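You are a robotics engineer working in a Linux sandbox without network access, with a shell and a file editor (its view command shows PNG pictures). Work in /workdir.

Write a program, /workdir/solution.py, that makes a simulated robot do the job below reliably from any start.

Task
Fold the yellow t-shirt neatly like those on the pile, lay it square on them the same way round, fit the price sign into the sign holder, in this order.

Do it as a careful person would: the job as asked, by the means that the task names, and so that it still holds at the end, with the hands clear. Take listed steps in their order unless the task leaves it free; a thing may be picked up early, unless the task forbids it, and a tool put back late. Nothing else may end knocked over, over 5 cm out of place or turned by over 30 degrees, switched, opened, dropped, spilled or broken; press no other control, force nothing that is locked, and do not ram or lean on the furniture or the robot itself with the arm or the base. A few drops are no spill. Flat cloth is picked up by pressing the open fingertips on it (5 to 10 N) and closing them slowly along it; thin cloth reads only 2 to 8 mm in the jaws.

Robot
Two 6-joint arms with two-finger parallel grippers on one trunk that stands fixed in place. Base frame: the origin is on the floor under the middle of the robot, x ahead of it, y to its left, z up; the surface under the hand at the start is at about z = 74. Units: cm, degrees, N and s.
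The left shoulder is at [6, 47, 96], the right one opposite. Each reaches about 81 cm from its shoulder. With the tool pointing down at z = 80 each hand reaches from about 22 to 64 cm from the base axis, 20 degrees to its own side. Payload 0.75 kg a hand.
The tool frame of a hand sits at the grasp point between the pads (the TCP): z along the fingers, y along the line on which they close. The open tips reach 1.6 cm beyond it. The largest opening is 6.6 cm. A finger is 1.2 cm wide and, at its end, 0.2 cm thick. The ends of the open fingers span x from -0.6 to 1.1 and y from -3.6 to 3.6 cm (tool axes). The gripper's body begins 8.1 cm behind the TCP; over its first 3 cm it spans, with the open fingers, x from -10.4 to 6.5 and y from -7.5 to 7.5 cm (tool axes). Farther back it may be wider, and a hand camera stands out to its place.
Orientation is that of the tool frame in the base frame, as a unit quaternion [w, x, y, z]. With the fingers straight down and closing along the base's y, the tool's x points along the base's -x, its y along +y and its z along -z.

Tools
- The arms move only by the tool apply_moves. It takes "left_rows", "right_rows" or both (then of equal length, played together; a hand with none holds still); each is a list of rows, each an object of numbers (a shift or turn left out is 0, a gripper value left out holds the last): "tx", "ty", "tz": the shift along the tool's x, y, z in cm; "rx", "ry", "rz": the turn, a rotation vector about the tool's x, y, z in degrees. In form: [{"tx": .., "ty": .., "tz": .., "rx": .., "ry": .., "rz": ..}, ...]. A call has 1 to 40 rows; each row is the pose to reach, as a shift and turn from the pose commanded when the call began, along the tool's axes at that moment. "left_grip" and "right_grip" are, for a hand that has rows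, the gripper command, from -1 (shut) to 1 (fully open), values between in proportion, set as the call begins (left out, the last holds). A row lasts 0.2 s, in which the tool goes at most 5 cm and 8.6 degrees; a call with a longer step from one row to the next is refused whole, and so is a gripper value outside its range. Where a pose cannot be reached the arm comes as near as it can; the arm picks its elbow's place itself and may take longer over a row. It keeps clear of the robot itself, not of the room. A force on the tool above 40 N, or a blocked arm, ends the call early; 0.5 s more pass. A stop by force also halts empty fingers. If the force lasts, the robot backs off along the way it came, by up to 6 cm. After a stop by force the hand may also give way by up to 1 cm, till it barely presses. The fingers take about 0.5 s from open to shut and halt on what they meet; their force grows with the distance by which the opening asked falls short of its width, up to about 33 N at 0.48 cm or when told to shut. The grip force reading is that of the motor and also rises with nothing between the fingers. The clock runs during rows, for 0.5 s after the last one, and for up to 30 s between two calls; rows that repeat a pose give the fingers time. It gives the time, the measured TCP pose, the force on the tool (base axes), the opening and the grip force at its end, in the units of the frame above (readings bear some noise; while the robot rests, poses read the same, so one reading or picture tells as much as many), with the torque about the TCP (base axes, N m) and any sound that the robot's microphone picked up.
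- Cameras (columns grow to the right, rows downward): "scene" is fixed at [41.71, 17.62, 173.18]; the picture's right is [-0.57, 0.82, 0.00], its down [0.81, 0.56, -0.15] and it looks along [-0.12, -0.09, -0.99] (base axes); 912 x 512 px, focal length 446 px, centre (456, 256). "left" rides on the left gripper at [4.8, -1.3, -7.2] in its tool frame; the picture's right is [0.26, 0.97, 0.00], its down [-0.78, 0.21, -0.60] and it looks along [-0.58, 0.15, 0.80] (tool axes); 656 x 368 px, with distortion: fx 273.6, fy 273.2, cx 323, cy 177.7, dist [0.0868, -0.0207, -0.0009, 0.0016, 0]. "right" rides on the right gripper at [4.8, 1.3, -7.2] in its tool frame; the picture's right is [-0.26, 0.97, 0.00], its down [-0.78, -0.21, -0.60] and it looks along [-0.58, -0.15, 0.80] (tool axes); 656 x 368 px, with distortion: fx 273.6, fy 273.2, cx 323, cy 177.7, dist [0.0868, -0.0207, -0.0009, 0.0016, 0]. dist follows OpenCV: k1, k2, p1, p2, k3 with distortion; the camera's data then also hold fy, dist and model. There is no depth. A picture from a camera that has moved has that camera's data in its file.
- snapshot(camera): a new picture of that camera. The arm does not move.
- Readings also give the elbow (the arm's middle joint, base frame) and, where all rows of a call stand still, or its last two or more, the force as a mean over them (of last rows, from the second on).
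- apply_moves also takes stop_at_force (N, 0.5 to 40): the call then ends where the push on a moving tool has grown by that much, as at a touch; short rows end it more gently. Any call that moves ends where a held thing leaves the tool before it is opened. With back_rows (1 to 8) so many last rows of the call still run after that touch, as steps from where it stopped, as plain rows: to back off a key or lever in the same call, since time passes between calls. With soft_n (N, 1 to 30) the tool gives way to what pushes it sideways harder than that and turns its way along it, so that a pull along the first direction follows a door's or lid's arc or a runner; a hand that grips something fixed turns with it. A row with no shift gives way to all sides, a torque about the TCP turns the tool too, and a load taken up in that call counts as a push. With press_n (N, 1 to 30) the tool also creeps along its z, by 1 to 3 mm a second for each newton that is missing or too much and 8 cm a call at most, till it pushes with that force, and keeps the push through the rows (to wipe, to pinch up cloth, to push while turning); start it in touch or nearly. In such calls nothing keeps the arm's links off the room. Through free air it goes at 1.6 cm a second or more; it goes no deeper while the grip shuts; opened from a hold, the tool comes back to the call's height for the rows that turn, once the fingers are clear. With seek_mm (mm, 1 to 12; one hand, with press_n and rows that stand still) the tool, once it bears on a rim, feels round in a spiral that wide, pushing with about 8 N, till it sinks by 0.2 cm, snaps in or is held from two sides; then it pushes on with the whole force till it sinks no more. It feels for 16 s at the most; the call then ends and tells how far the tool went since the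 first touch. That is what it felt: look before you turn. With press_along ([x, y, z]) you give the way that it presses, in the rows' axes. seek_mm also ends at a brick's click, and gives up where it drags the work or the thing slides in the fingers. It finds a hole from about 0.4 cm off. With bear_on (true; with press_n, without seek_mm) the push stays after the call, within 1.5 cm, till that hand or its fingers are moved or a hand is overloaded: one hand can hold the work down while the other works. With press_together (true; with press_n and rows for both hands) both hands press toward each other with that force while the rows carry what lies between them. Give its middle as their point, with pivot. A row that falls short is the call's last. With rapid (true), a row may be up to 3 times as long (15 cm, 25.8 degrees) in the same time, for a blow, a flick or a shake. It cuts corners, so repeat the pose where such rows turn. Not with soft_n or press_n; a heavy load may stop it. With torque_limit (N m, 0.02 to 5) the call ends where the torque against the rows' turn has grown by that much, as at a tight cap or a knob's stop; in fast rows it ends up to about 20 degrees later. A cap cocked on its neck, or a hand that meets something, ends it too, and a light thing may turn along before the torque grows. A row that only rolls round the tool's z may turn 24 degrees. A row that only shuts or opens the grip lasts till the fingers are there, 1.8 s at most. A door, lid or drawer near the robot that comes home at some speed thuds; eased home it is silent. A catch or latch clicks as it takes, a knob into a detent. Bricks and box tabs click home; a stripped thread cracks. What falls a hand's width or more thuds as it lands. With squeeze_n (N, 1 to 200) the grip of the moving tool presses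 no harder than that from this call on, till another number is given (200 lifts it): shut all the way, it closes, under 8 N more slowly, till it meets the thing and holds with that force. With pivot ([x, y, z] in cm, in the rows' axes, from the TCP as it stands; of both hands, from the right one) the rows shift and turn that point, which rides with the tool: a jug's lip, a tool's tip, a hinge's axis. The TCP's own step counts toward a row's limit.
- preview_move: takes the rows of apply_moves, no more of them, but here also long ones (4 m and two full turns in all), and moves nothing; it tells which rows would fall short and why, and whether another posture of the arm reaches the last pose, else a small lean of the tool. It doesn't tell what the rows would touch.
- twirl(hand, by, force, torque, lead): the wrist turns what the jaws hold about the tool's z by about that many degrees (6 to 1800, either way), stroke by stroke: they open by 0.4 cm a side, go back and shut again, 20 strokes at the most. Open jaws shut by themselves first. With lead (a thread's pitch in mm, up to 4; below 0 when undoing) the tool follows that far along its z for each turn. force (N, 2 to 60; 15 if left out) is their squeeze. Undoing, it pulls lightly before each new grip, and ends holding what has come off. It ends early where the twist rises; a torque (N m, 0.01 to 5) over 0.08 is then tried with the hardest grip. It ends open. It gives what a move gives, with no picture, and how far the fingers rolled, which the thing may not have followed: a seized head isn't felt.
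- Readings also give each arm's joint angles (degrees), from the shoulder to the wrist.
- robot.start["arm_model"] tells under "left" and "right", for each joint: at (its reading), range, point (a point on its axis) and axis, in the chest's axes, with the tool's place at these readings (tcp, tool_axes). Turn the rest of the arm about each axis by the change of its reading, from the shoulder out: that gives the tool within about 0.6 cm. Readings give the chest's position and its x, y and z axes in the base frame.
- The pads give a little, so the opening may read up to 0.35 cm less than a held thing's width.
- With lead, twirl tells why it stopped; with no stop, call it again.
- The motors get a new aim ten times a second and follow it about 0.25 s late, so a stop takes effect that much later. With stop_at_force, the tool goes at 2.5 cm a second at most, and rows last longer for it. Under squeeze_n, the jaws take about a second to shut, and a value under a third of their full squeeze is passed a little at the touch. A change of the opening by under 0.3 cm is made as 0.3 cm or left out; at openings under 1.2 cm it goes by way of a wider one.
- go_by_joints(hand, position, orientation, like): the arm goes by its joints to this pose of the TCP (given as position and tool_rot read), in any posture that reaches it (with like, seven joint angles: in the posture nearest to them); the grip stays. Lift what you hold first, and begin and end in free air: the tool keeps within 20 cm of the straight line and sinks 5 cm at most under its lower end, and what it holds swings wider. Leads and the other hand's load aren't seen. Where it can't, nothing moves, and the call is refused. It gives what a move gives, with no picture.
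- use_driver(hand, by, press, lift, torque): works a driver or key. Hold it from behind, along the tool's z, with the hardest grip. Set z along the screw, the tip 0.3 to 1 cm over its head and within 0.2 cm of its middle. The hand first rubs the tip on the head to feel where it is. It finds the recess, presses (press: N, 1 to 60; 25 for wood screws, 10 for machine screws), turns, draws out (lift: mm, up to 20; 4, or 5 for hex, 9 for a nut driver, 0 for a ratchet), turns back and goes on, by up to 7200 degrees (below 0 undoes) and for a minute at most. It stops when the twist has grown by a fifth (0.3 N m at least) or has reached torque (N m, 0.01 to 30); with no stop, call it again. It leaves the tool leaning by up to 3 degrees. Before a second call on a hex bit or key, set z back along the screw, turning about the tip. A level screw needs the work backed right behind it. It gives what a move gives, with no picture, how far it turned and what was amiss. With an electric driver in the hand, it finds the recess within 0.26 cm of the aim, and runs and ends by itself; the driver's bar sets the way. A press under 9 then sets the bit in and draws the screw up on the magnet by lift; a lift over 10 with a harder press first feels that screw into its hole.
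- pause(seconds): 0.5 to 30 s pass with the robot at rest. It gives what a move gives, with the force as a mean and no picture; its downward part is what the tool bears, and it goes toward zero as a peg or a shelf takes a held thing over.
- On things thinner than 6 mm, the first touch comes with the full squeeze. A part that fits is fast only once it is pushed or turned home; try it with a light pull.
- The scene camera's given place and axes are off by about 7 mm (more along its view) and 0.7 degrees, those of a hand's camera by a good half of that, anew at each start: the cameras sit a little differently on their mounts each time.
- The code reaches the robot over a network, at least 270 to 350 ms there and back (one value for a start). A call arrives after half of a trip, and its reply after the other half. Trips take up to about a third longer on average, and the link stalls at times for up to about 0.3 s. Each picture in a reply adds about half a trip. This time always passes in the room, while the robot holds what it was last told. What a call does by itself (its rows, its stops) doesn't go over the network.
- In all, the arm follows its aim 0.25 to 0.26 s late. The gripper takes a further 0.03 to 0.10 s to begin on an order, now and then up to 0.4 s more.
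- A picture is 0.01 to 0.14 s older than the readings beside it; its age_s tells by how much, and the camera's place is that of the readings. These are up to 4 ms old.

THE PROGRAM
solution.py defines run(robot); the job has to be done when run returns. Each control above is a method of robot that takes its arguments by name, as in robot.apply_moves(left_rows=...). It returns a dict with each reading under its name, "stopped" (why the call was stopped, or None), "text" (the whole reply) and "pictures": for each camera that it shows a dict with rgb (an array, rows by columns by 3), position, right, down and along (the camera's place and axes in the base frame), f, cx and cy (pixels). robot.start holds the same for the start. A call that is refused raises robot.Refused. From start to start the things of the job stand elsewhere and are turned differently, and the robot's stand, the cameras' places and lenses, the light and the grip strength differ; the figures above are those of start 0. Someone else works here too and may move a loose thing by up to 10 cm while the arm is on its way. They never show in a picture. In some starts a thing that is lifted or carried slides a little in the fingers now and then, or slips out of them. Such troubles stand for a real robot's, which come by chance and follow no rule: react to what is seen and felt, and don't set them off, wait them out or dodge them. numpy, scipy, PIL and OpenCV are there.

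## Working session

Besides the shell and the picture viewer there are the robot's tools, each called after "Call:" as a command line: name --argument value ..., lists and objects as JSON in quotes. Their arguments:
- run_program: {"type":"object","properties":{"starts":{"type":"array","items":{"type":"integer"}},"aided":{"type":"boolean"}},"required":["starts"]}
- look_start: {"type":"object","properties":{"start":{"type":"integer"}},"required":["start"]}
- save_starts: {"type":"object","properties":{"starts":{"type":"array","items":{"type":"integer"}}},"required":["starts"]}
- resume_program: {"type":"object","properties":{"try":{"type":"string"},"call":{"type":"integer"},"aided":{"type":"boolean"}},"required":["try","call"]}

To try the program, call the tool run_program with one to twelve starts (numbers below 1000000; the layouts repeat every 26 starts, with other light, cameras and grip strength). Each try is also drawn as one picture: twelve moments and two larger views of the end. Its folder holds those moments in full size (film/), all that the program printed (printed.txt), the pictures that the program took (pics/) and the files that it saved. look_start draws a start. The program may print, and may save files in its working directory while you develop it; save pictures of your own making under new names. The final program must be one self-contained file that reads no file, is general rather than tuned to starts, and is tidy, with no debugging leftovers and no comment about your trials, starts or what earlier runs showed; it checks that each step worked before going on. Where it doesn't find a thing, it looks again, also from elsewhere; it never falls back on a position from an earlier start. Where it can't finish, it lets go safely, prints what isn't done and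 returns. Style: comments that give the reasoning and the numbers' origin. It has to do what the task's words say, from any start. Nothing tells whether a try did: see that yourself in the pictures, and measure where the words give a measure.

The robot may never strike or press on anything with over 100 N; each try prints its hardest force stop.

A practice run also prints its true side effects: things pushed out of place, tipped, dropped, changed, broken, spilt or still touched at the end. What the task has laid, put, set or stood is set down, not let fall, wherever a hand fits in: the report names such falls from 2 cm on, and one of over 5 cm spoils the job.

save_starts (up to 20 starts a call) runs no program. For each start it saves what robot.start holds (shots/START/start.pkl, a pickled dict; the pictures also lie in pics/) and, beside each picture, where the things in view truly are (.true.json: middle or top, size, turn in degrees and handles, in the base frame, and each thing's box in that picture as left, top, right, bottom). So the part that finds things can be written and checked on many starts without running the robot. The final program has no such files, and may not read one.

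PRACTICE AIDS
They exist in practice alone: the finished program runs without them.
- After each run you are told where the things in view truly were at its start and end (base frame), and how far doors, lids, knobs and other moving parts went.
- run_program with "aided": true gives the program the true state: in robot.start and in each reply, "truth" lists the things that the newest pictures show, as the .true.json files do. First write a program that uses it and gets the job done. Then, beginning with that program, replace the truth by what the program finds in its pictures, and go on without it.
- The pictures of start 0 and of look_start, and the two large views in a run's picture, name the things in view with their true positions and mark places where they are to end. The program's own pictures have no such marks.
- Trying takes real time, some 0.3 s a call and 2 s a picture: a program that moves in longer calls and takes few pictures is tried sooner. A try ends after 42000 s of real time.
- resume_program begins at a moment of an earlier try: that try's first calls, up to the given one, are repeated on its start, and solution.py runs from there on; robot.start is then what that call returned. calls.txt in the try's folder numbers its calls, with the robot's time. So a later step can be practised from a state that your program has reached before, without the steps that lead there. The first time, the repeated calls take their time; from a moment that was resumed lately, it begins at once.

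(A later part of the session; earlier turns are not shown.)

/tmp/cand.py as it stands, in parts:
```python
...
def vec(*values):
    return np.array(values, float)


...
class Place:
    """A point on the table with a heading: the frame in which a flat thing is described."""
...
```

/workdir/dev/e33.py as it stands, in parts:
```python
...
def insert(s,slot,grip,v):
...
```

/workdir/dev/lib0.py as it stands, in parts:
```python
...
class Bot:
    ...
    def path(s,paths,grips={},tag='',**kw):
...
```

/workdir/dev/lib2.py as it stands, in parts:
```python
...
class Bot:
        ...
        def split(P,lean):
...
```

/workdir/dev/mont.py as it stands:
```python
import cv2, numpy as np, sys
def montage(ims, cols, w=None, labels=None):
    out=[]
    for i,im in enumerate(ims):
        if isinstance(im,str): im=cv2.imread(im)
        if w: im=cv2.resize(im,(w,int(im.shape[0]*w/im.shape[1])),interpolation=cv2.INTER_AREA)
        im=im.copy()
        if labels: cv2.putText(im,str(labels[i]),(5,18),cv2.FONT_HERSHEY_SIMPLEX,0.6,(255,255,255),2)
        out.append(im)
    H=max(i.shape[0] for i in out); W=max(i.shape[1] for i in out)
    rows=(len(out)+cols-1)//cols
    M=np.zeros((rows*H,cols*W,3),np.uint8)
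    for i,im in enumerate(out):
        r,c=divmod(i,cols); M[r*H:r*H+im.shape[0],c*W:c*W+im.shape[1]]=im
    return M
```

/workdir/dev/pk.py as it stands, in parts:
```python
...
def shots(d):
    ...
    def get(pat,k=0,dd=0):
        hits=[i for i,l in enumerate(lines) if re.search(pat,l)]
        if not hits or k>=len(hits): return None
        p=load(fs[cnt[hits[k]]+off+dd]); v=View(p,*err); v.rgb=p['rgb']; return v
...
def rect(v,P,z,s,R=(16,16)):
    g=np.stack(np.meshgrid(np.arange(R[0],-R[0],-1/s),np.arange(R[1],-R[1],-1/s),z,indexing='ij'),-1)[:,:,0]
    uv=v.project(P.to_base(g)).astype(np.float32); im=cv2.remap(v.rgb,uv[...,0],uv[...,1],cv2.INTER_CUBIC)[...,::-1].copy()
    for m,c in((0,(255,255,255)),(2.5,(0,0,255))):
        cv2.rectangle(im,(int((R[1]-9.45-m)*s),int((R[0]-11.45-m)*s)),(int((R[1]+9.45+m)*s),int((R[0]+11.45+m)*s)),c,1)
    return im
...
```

View /workdir/view/b.jpg

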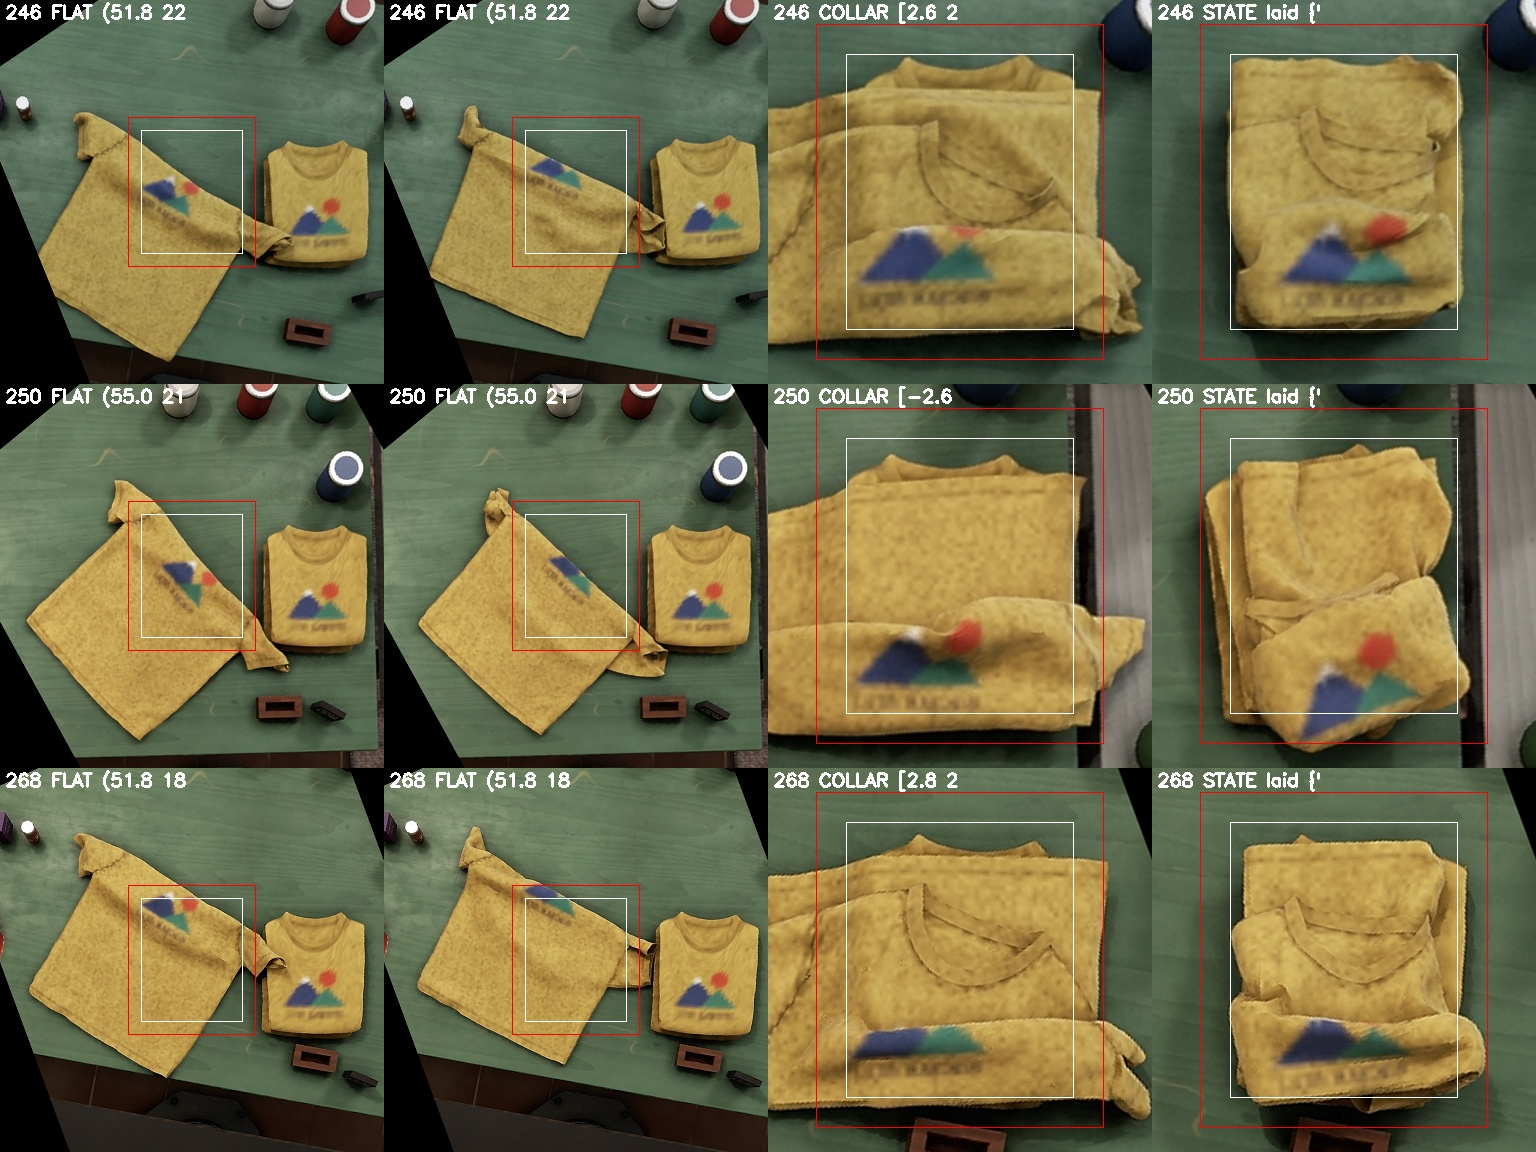

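View /workdir/view/a.jpg

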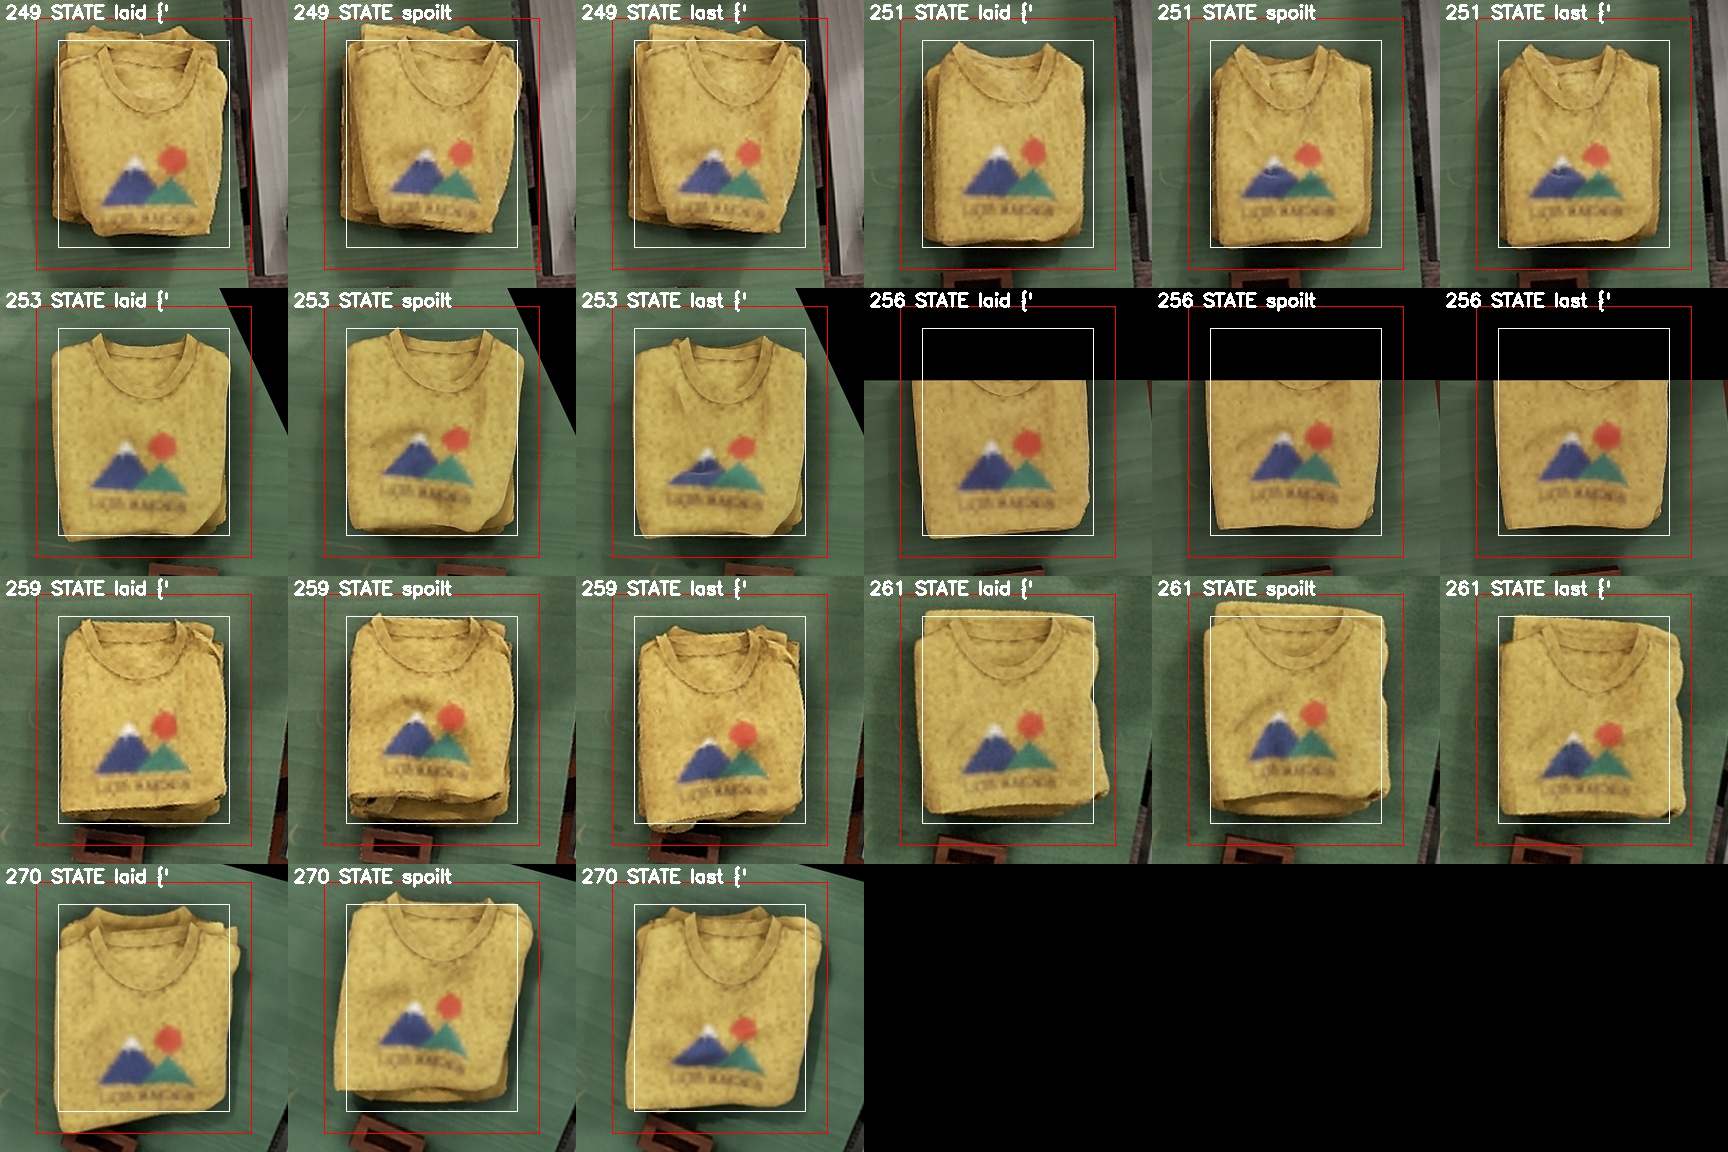

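```bash
cd /workdir; cat > dev/wide.py <<'E'
"""wide.py run:start:pattern:k ... : base-frame rectified pictures"""
import sys; sys.path.insert(0,'/workdir/dev')
from pk import *
L=[]
for a in sys.argv[2:]:
    run,n,pat,k=a.split(':'); lines,get=shots(f'/workdir/runs/{run}_start{n}'); v=get(pat,int(k))
    if v: L.append((rect(v,Place(vec(55,12,0),0),74.5,6.5,(35,40)),a))
cv2.imwrite('/workdir/view/a.jpg',montage([a for a,_ in L],int(sys.argv[1]),None,[b for _,b in L]))
E
python3 dev/wide.py 3 '048:247:^HEAP:0' '048:247:^FLAT PLAN:0' '048:247:^FLAT \(:0' '048:247:^FLAT \(:2' '048:247:^FLAT \(:4' '048:247:^FLAT \(:10' '046:221:^FLAT \(:0' '043:169:^FLAT \(:0' '048:287:^COLLAR:0'; grep -nE '^(HEAP|PLAN|PILE|TIPS|GRIP|FLAT PLAN|CAL|DISTURBED)' runs/048_start247/log.txt | head -30 | cut -c1-200; sed -n '/^FLAT PLAN/,/^FLAT (/p' runs/048_start247/log.txt | cut -c1-250; grep -B4 '^FLAT PLAN' runs/048_start247/log.txt | cut -c1-250
```

```text
12:CAL 8 [0.22 0.23 0.15] [ 0.36  0.17 -0.42] [-0.41  1.27 -0.04 -0.06] [ 0.33 -0.99 -0.02 -0.  ]
58:HEAP 293.0 [60.89 30.19  0.  ] [63.03 18.92  0.  ] [56.6  39.77  0.  ] -9.0 15.96 [41. 13.  0.]
59:TIPS 0.6 1.7
62:DISTURBED 0.0
72:HEAP 349.0 [45.7  26.36  0.  ] [40.65 16.45  0.  ] [47.16 37.96  0.  ] 0.12 7.89 [41. 13.  0.]
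73:TIPS 10.7 1.7
74:PLAN 5.75 Stroke(hand='left', start=array([57.27953337,  7.14692446,  0.        ]), shift=array([ -4.5, -10.5,   0. ]), heading=np.float64(-37.853391655530885), pile=(55.0 -6.5 h-14.9))
77:DISTURBED 0.0
87:PILE want (55.0 -6.5 h-14.9) got (55.9 -5.7 h-8.4) 0.0
90:HEAP 363.31 [45.98 25.98  0.  ] [40.65 16.45  0.  ] [47.16 37.96  0.  ] 0.12 8.76 [41. 13.  0.]
91:TIPS 10.7 1.7
94:DISTURBED 0.0
102:GRIP left [(0.44, 6.2), (0.28, 32.7)]
108:GRIP right [(0.48, 7.0), (0.41, 22.8)]
110:FLAT PLAN (42.4 34.1 h-65.0)
132:DISTURBED 0.0
140:GRIP left [(0.39, 7.4), (0.3, 33.0)]
144:GRIP right [(0.28, 33.1)]
167:DISTURBED 0.0
175:GRIP left [(0.41, 5.6), (0.32, 33.2)]
181:GRIP right [(0.44, 6.4), (0.3, 32.9)]
204:DISTURBED 0.0
210:GRIP left [(0.41, 33.2)]
214:GRIP right [(0.39, 33.4)]
237:DISTURBED 0.0
243:GRIP left [(0.35, 32.6)]
249:GRIP right [(0.51, 4.7), (0.35, 32.9)]
272:DISTURBED 0.0
280:GRIP left [(0.48, 6.2), (0.39, 33.1)]
286:GRIP right [(0.46, 5.9), (0.32, 33.2)]
FLAT PLAN (42.4 34.1 h-65.0)
[87 carry t=185.7 w=1398] l [ 65.9  31.9 114. ] e[ 0.8 -0.7 -3.7] F[-2 -1 -1] o0.28 g33.1 q[33  2 74  0] | r [ 25.8  13.3 116.8] e[ 1.2 -0.3 -1.2] F[-1 -7 -6] o0.39 g22.1 q[40  1 60  0] 
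[88 shake_out t=189.4 w=1466] l [ 61.9  39.8 115.4] e[ 0.7 -0.9 -2. ] F[-4 -1 -3] o0.28 g33.3 q[33  1 89  0] | r [ 22.1  21.2 117.7] e[ 1.1 -0.5 -0.8] F[2 0 2] o0.39 g22.9 q[39  1 35  0] 
[89 carry t=191.7 w=1503] l [ 60.4  42.9 114.4] e[ 0.5 -0.5 -0.9] F[-2 -1  0] o0.28 g32.9 q[33  1 94  0] | r [ 20.6  24.3 115.3] e[ 0.8 -0.2 -1.3] F[ 2 -2 -1] o0.39 g22.3 q[37  1 28  0] 
[90 carry t=197.1 w=1611] l [71.8 16.6 80.3] e[-0.8 -0.4 -1.3] F[-4  0  1] o0.28 g32.9 q[41  2 29  0] | r [32.3 -2.8 78.1] e[ 0.3 -0.6 -2. ] F[ 5  5 -2] o0.39 g22.1 q[90  1 39  0] 
[91 release t=198.3 w=1639] l [72.  16.8 80.4] e[-0.6 -0.2 -1.3] F[-1  1  1] o3.98 g0.1 q[41  2 29  0] | r [32.2 -2.9 78.1] e[ 0.2 -0.6 -2. ] F[ 2  4 -2] o3.98 g0.0 q[90  1 39  0] 
[92 release t=199.7 w=1647] l [72.  16.9 85.9] e[-0.5 -0.  -4.8] F[ 0  0 -2] o3.98 g0.0 q[34  1 41  0] | r [32.1 -3.  86.5] e[ 0.1 -0.8 -2.6] F[ 0  0 -3] o3.98 g0.1 q[87  1 52  0] 
[93 park t=200.9 w=1648] l [72.4 16.9 91. ] e[-0.1 -0.  -5. ] F[ 0 -2 -2] o3.98 g0.1 q[33  1 43  0] | r [32.3 -3.1 93. ] e[ 0.3 -0.8 -3. ] F[-1 -1 -2] o3.98 g0.1 q[81  1 62 -1] 
[94 park t=203.3 w=1650] l [ 32.7  62.1 109.1] e[ 0.5  0.2 -0.9] F[2 2 2] o3.98 g0.0 q[94  1 96  0] 
[95 park t=206.1 w=1652] r [ 32.6 -62.1 109.2] e[ 0.5 -0.2 -0.8] F[ 3 -2  2] o3.98 g0.1 q[94  1 96  0] 
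  snap 96 scene ('own', [[39.4, 13.6, 75.6], [28.3, -0.4, 72.4], [29.9, 31.3, 74.1], [70.9, 13.2, 74.4]], [55.2, 31.3, 74.2], 78.3)
FLAT (51.8 14.0 h-65.0) (44.2 33.3 h-86.0) 1.0 0.43956807 0.95 None
[84 shut_on_cloth t=175.7 w=1156] r [40.5 15.6 76.1] e[ 0.1 -0.   0.3] F[-5 -4 11] o0.41 g22.2 q[ 47  32  22 -40] 
[85 shut_on_cloth t=176.7 w=1184] r [40.6 15.6 76.1] e[ 0.2 -0.   0.3] F[-6 -7  9] o0.41 g22.8 q[ 47  32  22 -39] 
GRIP right [(0.48, 7.0), (0.41, 22.8)]
[86 carry t=182.6 w=1333] l [64.8 33.9 95.6] e[ 0.  -0.3 -1.1] F[-8 -1 -1] o0.28 g33.0 q[41  2 80  0] | r [56.  -7.6 93.9] e[ 0.1  0.3 -3. ] F[8 8 0] o0.39 g22.1 q[35  1 74 -1] 
FLAT PLAN (42.4 34.1 h-65.0)
```

View /workdir/view/a.jpg

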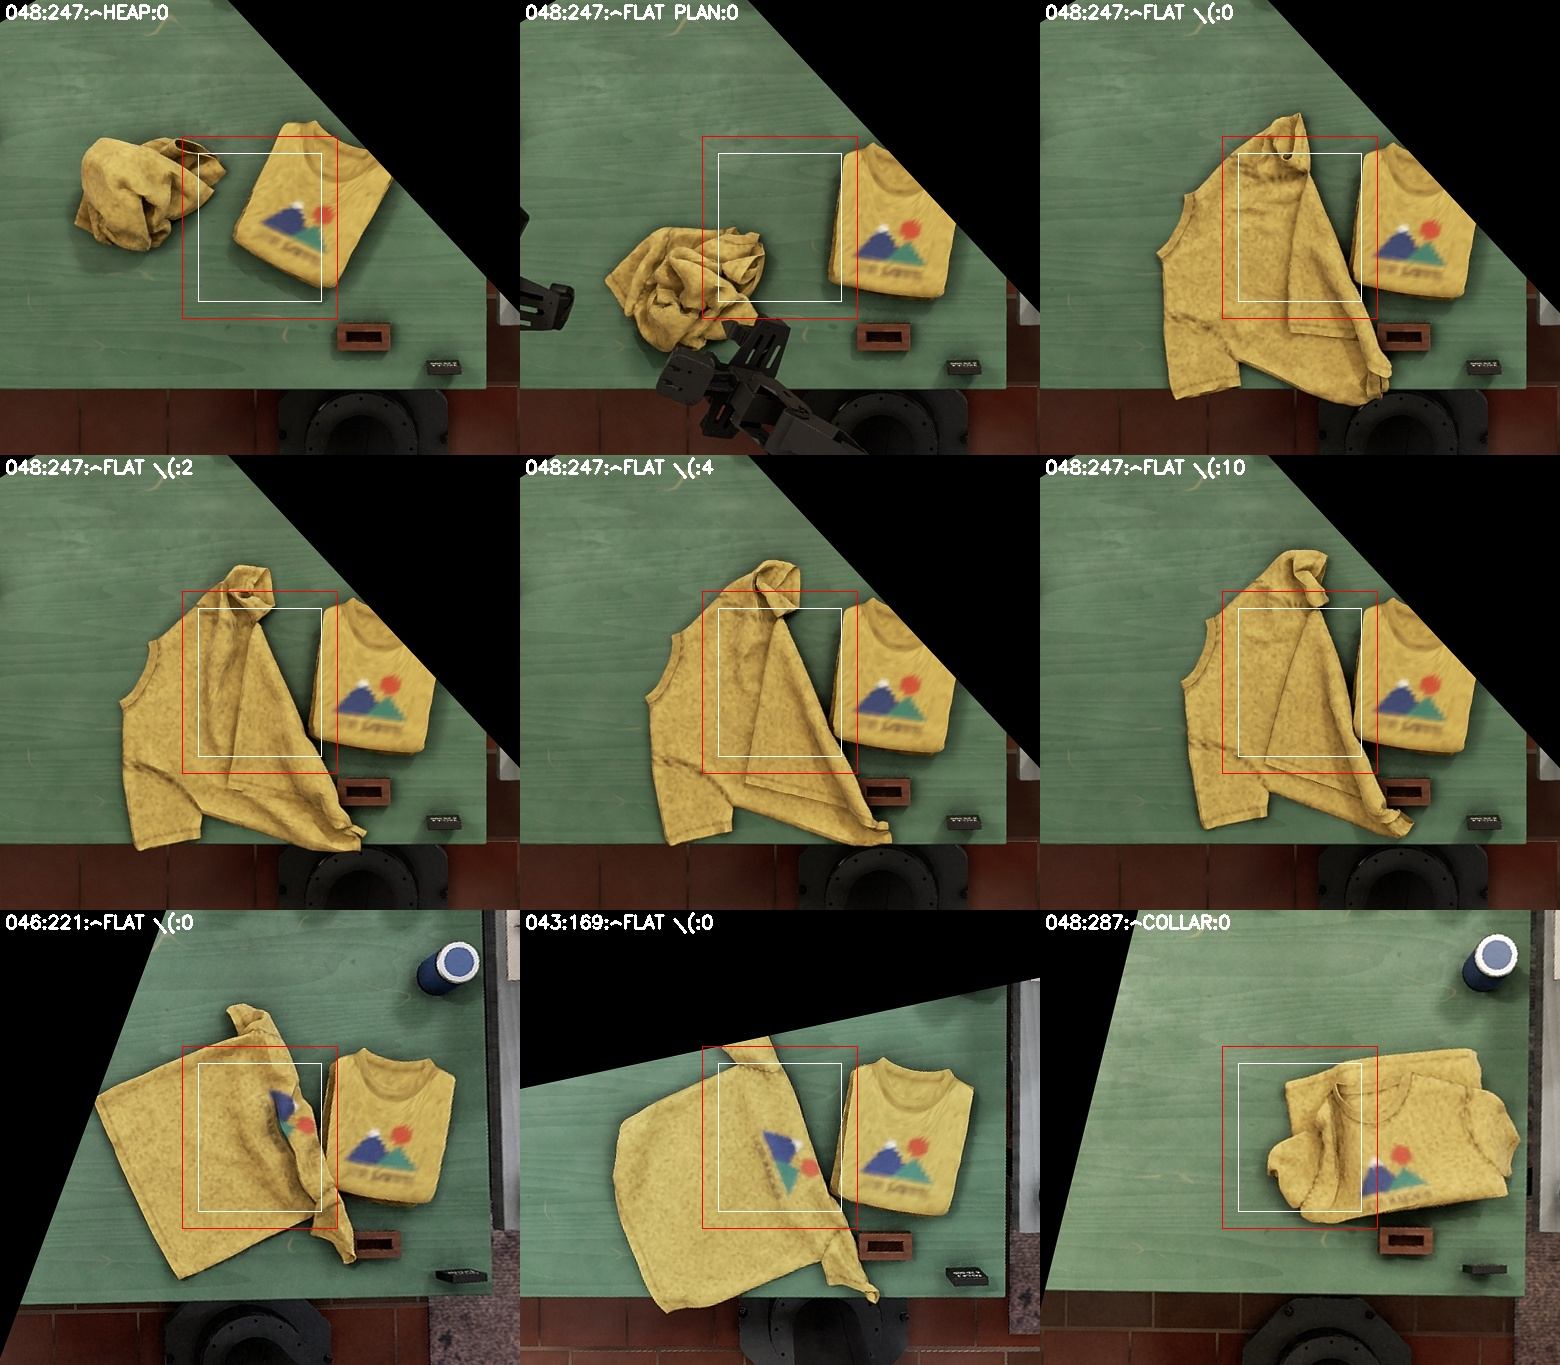

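```bash
cd /workdir; sed -n '/^COLLAR/,/^TROUBLE/p' runs/048_start287/log.txt | cut -c1-170 | head -48; echo; grep -n -B3 -A2 -i 'stop\|force' runs/048_start253/log.txt | grep -v FORCED | cut -c1-330 | tail -8; echo; grep -E '^(GRIP|HELD|CAL|   REL|   miss)' runs/048_start249/log.txt | cut -c1-200 | head -32
```

```text
COLLAR [-0.6  0.6] 0.063
[180 hover t=345.6 w=4075] r [61.8 -6.2 91.8] e[-0.2 -0.4 -1.3] F[-7 -4  0] o2.46 g0.0 q[40  0 51  0] | l [46.5 -8.8 92. ] e[-0.1  0.5 -1. ] F[-4  7 -2] o2.46 g0.1 q[39 -
  snap 181 scene ('own', [[62.5, 14.6, 74.7], [66.5, -13.7, 75.5], [55.6, -17.8, 74.5], [50.8, 15.4, 74.2]], [61.7, 2.1, 78.8], 79.9) ([55.3, -5.0], 9.0) ([55.2, -4.1], 7
DISTURBED 0.0
[182 pinch t=348.6 w=4077] r [61.3 -6.6 82. ] e[-0.2 -0.  -0.5] F[2 1 1] o5.37 g0.1 q[ 47  15  42 -16] | l [45.5 -8.6 82.1] e[ 0.   0.4 -0.5] F[ 0 -2  1] o3.96 g0.0 q[ 47
[183 pinch t=350.0 w=4095] r [61.4 -6.5 80.3] e[-0.3 -0.  -0.1] F[-8 -5  7] o5.35 g0.1 q[ 47  16  40 -17] | l [45.5 -8.6 79.8] e[ 0.   0.8 -0.7] F[-3  5  4] o3.98 g0.4 q[
[184 pinch t=351.8 w=4153] r [61.4 -6.5 80.3] e[-0.2  0.  -0.1] F[-8 -5  8] o5.35 g0.0 q[ 47  16  40 -17] 
[185 pinch t=353.9 w=4219] r [61.6 -6.4 80.2] e[ 0.2  0.  -0.1] F[-2 -1  7] o1.17 g1.6 q[ 46  16  40 -17] 
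[186 shut_on_cloth t=355.4 w=4271] r [61.7 -6.4 80.2] e[0.  0.1 0.3] F[-4 -2 10] o0.44 g10.6 q[ 46  16  39 -17] 
[187 shut_on_cloth t=357.8 w=4360] r [61.7 -6.3 80.3] e[0.  0.1 0.4] F[-1  0  2] o0.55 g1.9 q[ 46  17  39 -17] 
[188 shut_on_cloth t=358.8 w=4399] r [61.6 -6.3 80.3] e[-0.   0.2  0.4] F[-2  0  2] o0.35 g31.9 q[ 46  16  39 -17] 
GRIP right [(0.44, 10.6), (0.35, 31.9)]
[189 pinch t=360.6 w=4464] l [45.6 -8.8 79.8] e[ 0.1  0.6 -0.7] F[-4  7  7] o3.98 g0.2 q[ 45 -46  46  70] 
[190 pinch t=361.9 w=4505] l [45.4 -8.9 79.3] e[-0.2 -0.1 -0.5] F[-3  6  4] o1.3 g0.0 q[ 45 -46  46  70] 
[191 shut_on_cloth t=362.9 w=4529] l [45.4 -9.  79. ] e[-0. -0.  0.] F[ 1 -1  1] o0.0 g24.8 q[ 45 -46  46  71] 
GRIP left [(0.0, 24.8)]
[192 pinch t=364.3 w=4568] l [44.9 -9.3 78.9] e[-0.5 -0.4 -0.1] F[-3  2  3] o4.62 g0.2 q[ 45 -46  46  70] 
[193 pinch t=365.9 w=4614] l [45.8 -8.9 82.2] e[-0.3 -0.  -0.4] F[-1  3  1] o4.64 g0.1 q[ 45 -43  48  67] 
[194 pinch t=367.6 w=4659] l [46.  -8.9 79.9] e[-0.4  0.  -0.5] F[-3  3  2] o4.64 g0.0 q[ 44 -44  46  68] 
[195 pinch t=369.4 w=4717] l [46.2 -9.  79.8] e[-0.2 -0.1 -0.7] F[-4  6  6] o4.66 g0.5 q[ 44 -45  46  69] 
[196 pinch t=370.6 w=4753] l [46.4 -9.1 79.6] e[ 0.2 -0.  -0.1] F[-1  0  4] o1.28 g1.0 q[ 44 -46  45  70] 
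[197 shut_on_cloth t=372.2 w=4789] l [46.3 -9.  79.3] e[-0.1  0.  -0. ] F[-2  3  5] o0.0 g24.6 q[ 43 -45  45  70] 
GRIP left [(0.0, 24.6)]
[198 pinch t=373.6 w=4823] l [46.  -9.4 79.2] e[-0.4 -0.3 -0.1] F[-3 -3  4] o5.32 g0.1 q[ 44 -46  45  70] 
[199 pinch t=375.2 w=4856] l [46.4 -8.8 82.2] e[-0.2 -0.  -0.4] F[ 1 -2  1] o5.35 g0.1 q[ 43 -43  48  66] 
[200 pinch t=376.6 w=4891] l [46.6 -8.7 79.9] e[-0.4  0.1 -0.6] F[-2  3  1] o5.35 g0.1 q[ 43 -44  46  68] 
[201 pinch t=378.5 w=4942] l [46.7 -8.8 79.8] e[-0.2  0.  -0.7] F[-4  6  7] o5.37 g0.1 q[ 43 -45  46  68] 
[202 pinch t=380.0 w=4991] l [46.9 -8.7 79.4] e[ 0.2  0.1 -0.4] F[-2  2  5] o1.1 g0.3 q[ 42 -45  46  68] 
[203 shut_on_cloth t=381.5 w=5025] l [46.7 -8.8 79. ] e[-0.2 -0.1 -0.1] F[-4  5  5] o0.2 g0.0 q[ 42 -45  46  69] 
[204 shut_on_cloth t=382.5 w=5051] l [46.7 -8.8 79. ] e[-0.2 -0.1 -0.2] F[-3  5  4] o0.2 g0.1 q[ 42 -45  46  69] 
[205 shut_on_cloth t=388.3 w=5180] l [46.7 -8.8 78.9] e[-0.2 -0.2 -0.2] F[-3  4  5] o0.2 g0.2 q[ 42 -45  46  69] 
[206 shut_on_cloth t=389.3 w=5200] l [46.7 -8.8 78.9] e[-0.2 -0.2 -0.2] F[-2  4  4] o0.2 g0.3 q[ 42 -45  46  69] 
[207 shut_on_cloth t=395.1 w=5315] l [46.7 -8.9 78.9] e[-0.2 -0.2 -0.2] F[-2  3  4] o0.2 g0.1 q[ 42 -45  46  69] 
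[208 shut_on_cloth t=396.8 w=5366] l [46.7 -8.9 78.6] e[-0.2 -0.2 -0.5] F[-1 -1  4] o0.59 g0.0 q[ 42 -45  45  69] 
[209 shut_on_cloth t=397.8 w=5399] l [46.7 -8.9 78.6] e[-0.2 -0.2 -0.5] F[-1 -2  1] o0.0 g25.4 q[ 42 -45  45  69] 
GRIP left [(0.2, 0.0), (0.2, 0.2), (0.2, 0.1), (0.0, 25.4)]
[210 pinch t=399.2 w=5459] l [46.5 -8.8 78.4] e[-0.4 -0.2 -0.7] F[ 0 -3  2] o6.05 g0.0 q[ 42 -45  45  69] 
[211 pinch t=400.9 w=5532] l [47.  -8.8 82.2] e[-0.2 -0.1 -0.3] F[ 0 -1  1] o6.07 g0.0 q[ 42 -42  48  65] 
[212 pinch t=402.3 w=5568] l [47.2 -8.6 79.8] e[-0.3  0.  -0.6] F[-1  2  1] o6.07 g0.0 q[ 42 -43  46  66] 
[213 pinch t=404.2 w=5624] l [47.4 -8.7 79.2] e[-0.2 -0.1 -1.2] F[-3  5  6] o6.07 g0.3 q[ 41 -44  46  67] 
[214 pinch t=405.4 w=5667] l [47.4 -8.7 78.6] e[ 0.   0.  -0.6] F[0 2 2] o1.28 g0.1 q[ 41 -44  45  68] 
[215 shut_on_cloth t=406.9 w=5710] l [47.3 -8.6 78.2] e[-0.1  0.1 -0.1] F[-2  4  2] o0.0 g24.8 q[ 41 -44  45  68] 
GRIP left [(0.0, 24.8)]
[216 pinch t=408.3 w=5748] l [47.2 -8.7 78.2] e[-0.2 -0.  -0.1] F[-2  1  2] o6.56 g0.2 q[ 41 -44  45  68] 
TROUBLE the fingers get no hold of the cloth

134-SLEEVE left 384 [-1.5 21.  74.7]
--
149-[108 shut_on_cloth t=202.7 w=2306] r [ 57.6 -21.1  75.8] e[0.1 0.1 0.3] F[-2 -2 11] o0.44 g20.7 q[ 47   3  72 -69] 
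150-[109 shut_on_cloth t=203.9 w=2352] r [ 57.6 -21.   75.8] e[0.2 0.1 0.3] F[-3 -1 11] o0.36 g31.7 q[ 47   3  72 -69] 
151-GRIP right [(0.56, 7.6), (0.36, 31.7)]
152:[110 pinch t=205.0 w=2392] l [50.5 15.5 75.7] e[-0.7 -0.3  0.4] F[1 0 1] o3.28 g0.1 q[ 60   1  67 -50] ['stopped in row 1 (left hand): the force on the tool passed its limit at 50 N (the readings are from after the stop); the commanded pose is now the mea']
153-[111 pinch t=206.6 w=2445] l [51.4 15.  79.1] e[ 0.2 -0.1  0.8] F[-1  1  0] o4.68 g0.1 q[ 59   1  68 -50] 
154-[112 pinch t=207.9 w=2493] l [51.4 15.  77.2] e[ 0.5 -0.2  1. ] F[ 1 -1  2] o4.68 g0.0 q[ 60   1  65 -50] 

CAL 8 [ 0.24 -0.07 -1.19] [-0.24  0.09  0.06] [ 0.94 -2.89 -0.03  0.28] [-0.52  1.55 -0.03 -0.26]
GRIP left [(0.44, 4.2), (0.36, 20.8)]
GRIP right [(0.32, 20.4)]
GRIP left [(0.36, 20.7)]
GRIP right [(0.44, 4.5), (0.32, 20.6)]
   miss [ 1.33 -0.64  0.54] [ 0.98  0.36 -0.95]
   miss [-0.34  0.07 -1.18] [-0.27 -0.2  -0.41]
   miss [-0.25  0.18 -3.03] [-0.09 -0.01 -2.43]
   miss [-0.13  0.11 -0.08] [-0.21 -0.06 -0.16]
   miss [-0.28  0.13  0.1 ] [-0.23  0.09 -0.07]
   miss [ 0.05 -0.07  0.16] [ 0.13 -0.05  0.04]
   miss [-0.08  0.02 -0.07] [-0.18 -0.02 -0.14]
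GRIP right [(0.6, 5.4), (0.4, 21.2)]
GRIP left [(0.4, 2.3), (0.2, 21.0)]
GRIP left [(0.32, 6.6), (0.2, 21.1)]
GRIP left [(0.28, 4.6), (0.24, 21.2)]
HELD AT [ 3.56 -8.11 77.12] [19.72 -8.39 79.11] [-8.38 -3.28 77.12] [ 7.77 -3.45 79.11] {'right': np.float64(27.92068263097942), 'left': np.float64(-20.07931736902058)}
   miss [ 1.04 -1.06 -0.12] [ 1.17  0.66 -0.85]
   miss [-0.25  0.15 -0.34] [-0.18 -0.15 -0.28]
   miss [-0.2  -0.37 -2.59] [ 0.03 -0.14  0.35]
   miss [-0.05 -0.01  0.09] [-0.04 -0.03 -0.12]
   miss [0.04 0.05 0.05] [0.12 0.25 0.33]
   miss [0.07 0.05 0.01] [0.16 0.11 0.58]
   miss [0.02 0.19 2.33] [-0.14  0.39  0.89]
   miss [-0.34  0.32 -0.59] [-0.62 -0.29 -4.07]
   miss [-0.09 -0.04  0.34] [ 0.17 -0.16 -0.71]
   miss [ 0.   -0.15  0.29] [-0.19 -0.34 -0.26]
   miss [0.07 0.05 0.15] [-0.23 -0.14 -0.24]
   miss [ 0.06 -0.04 -0.08] [-0.15 -0.11 -0.01]
   REL [12.8, 0.4, 7.5, -4.2, 2.1, 4.9, -0.3, 1.3, 10.3, 0.1] [-9.7, -7.3, 10.1, -7.9, 12.7, 8.5, -9.7, 5.2] 82.4
   REL [13.3, 0.1, 7.5, -4.4, 3.6, 4.1, 0.6, 1.2, 11.3, -1.2] [-9.7, -6.5, 11.1, -8.7, 13.6, 7.8, -8.3, 5.7] 81.8
   REL [13.3, 0.1, 7.5, -4.4, 3.6, 4.1, 0.6, 1.2, 11.3, -1.2] [-9.7, -6.5, 11.1, -8.7, 13.6, 7.8, -8.3, 5.7] 81.8
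```

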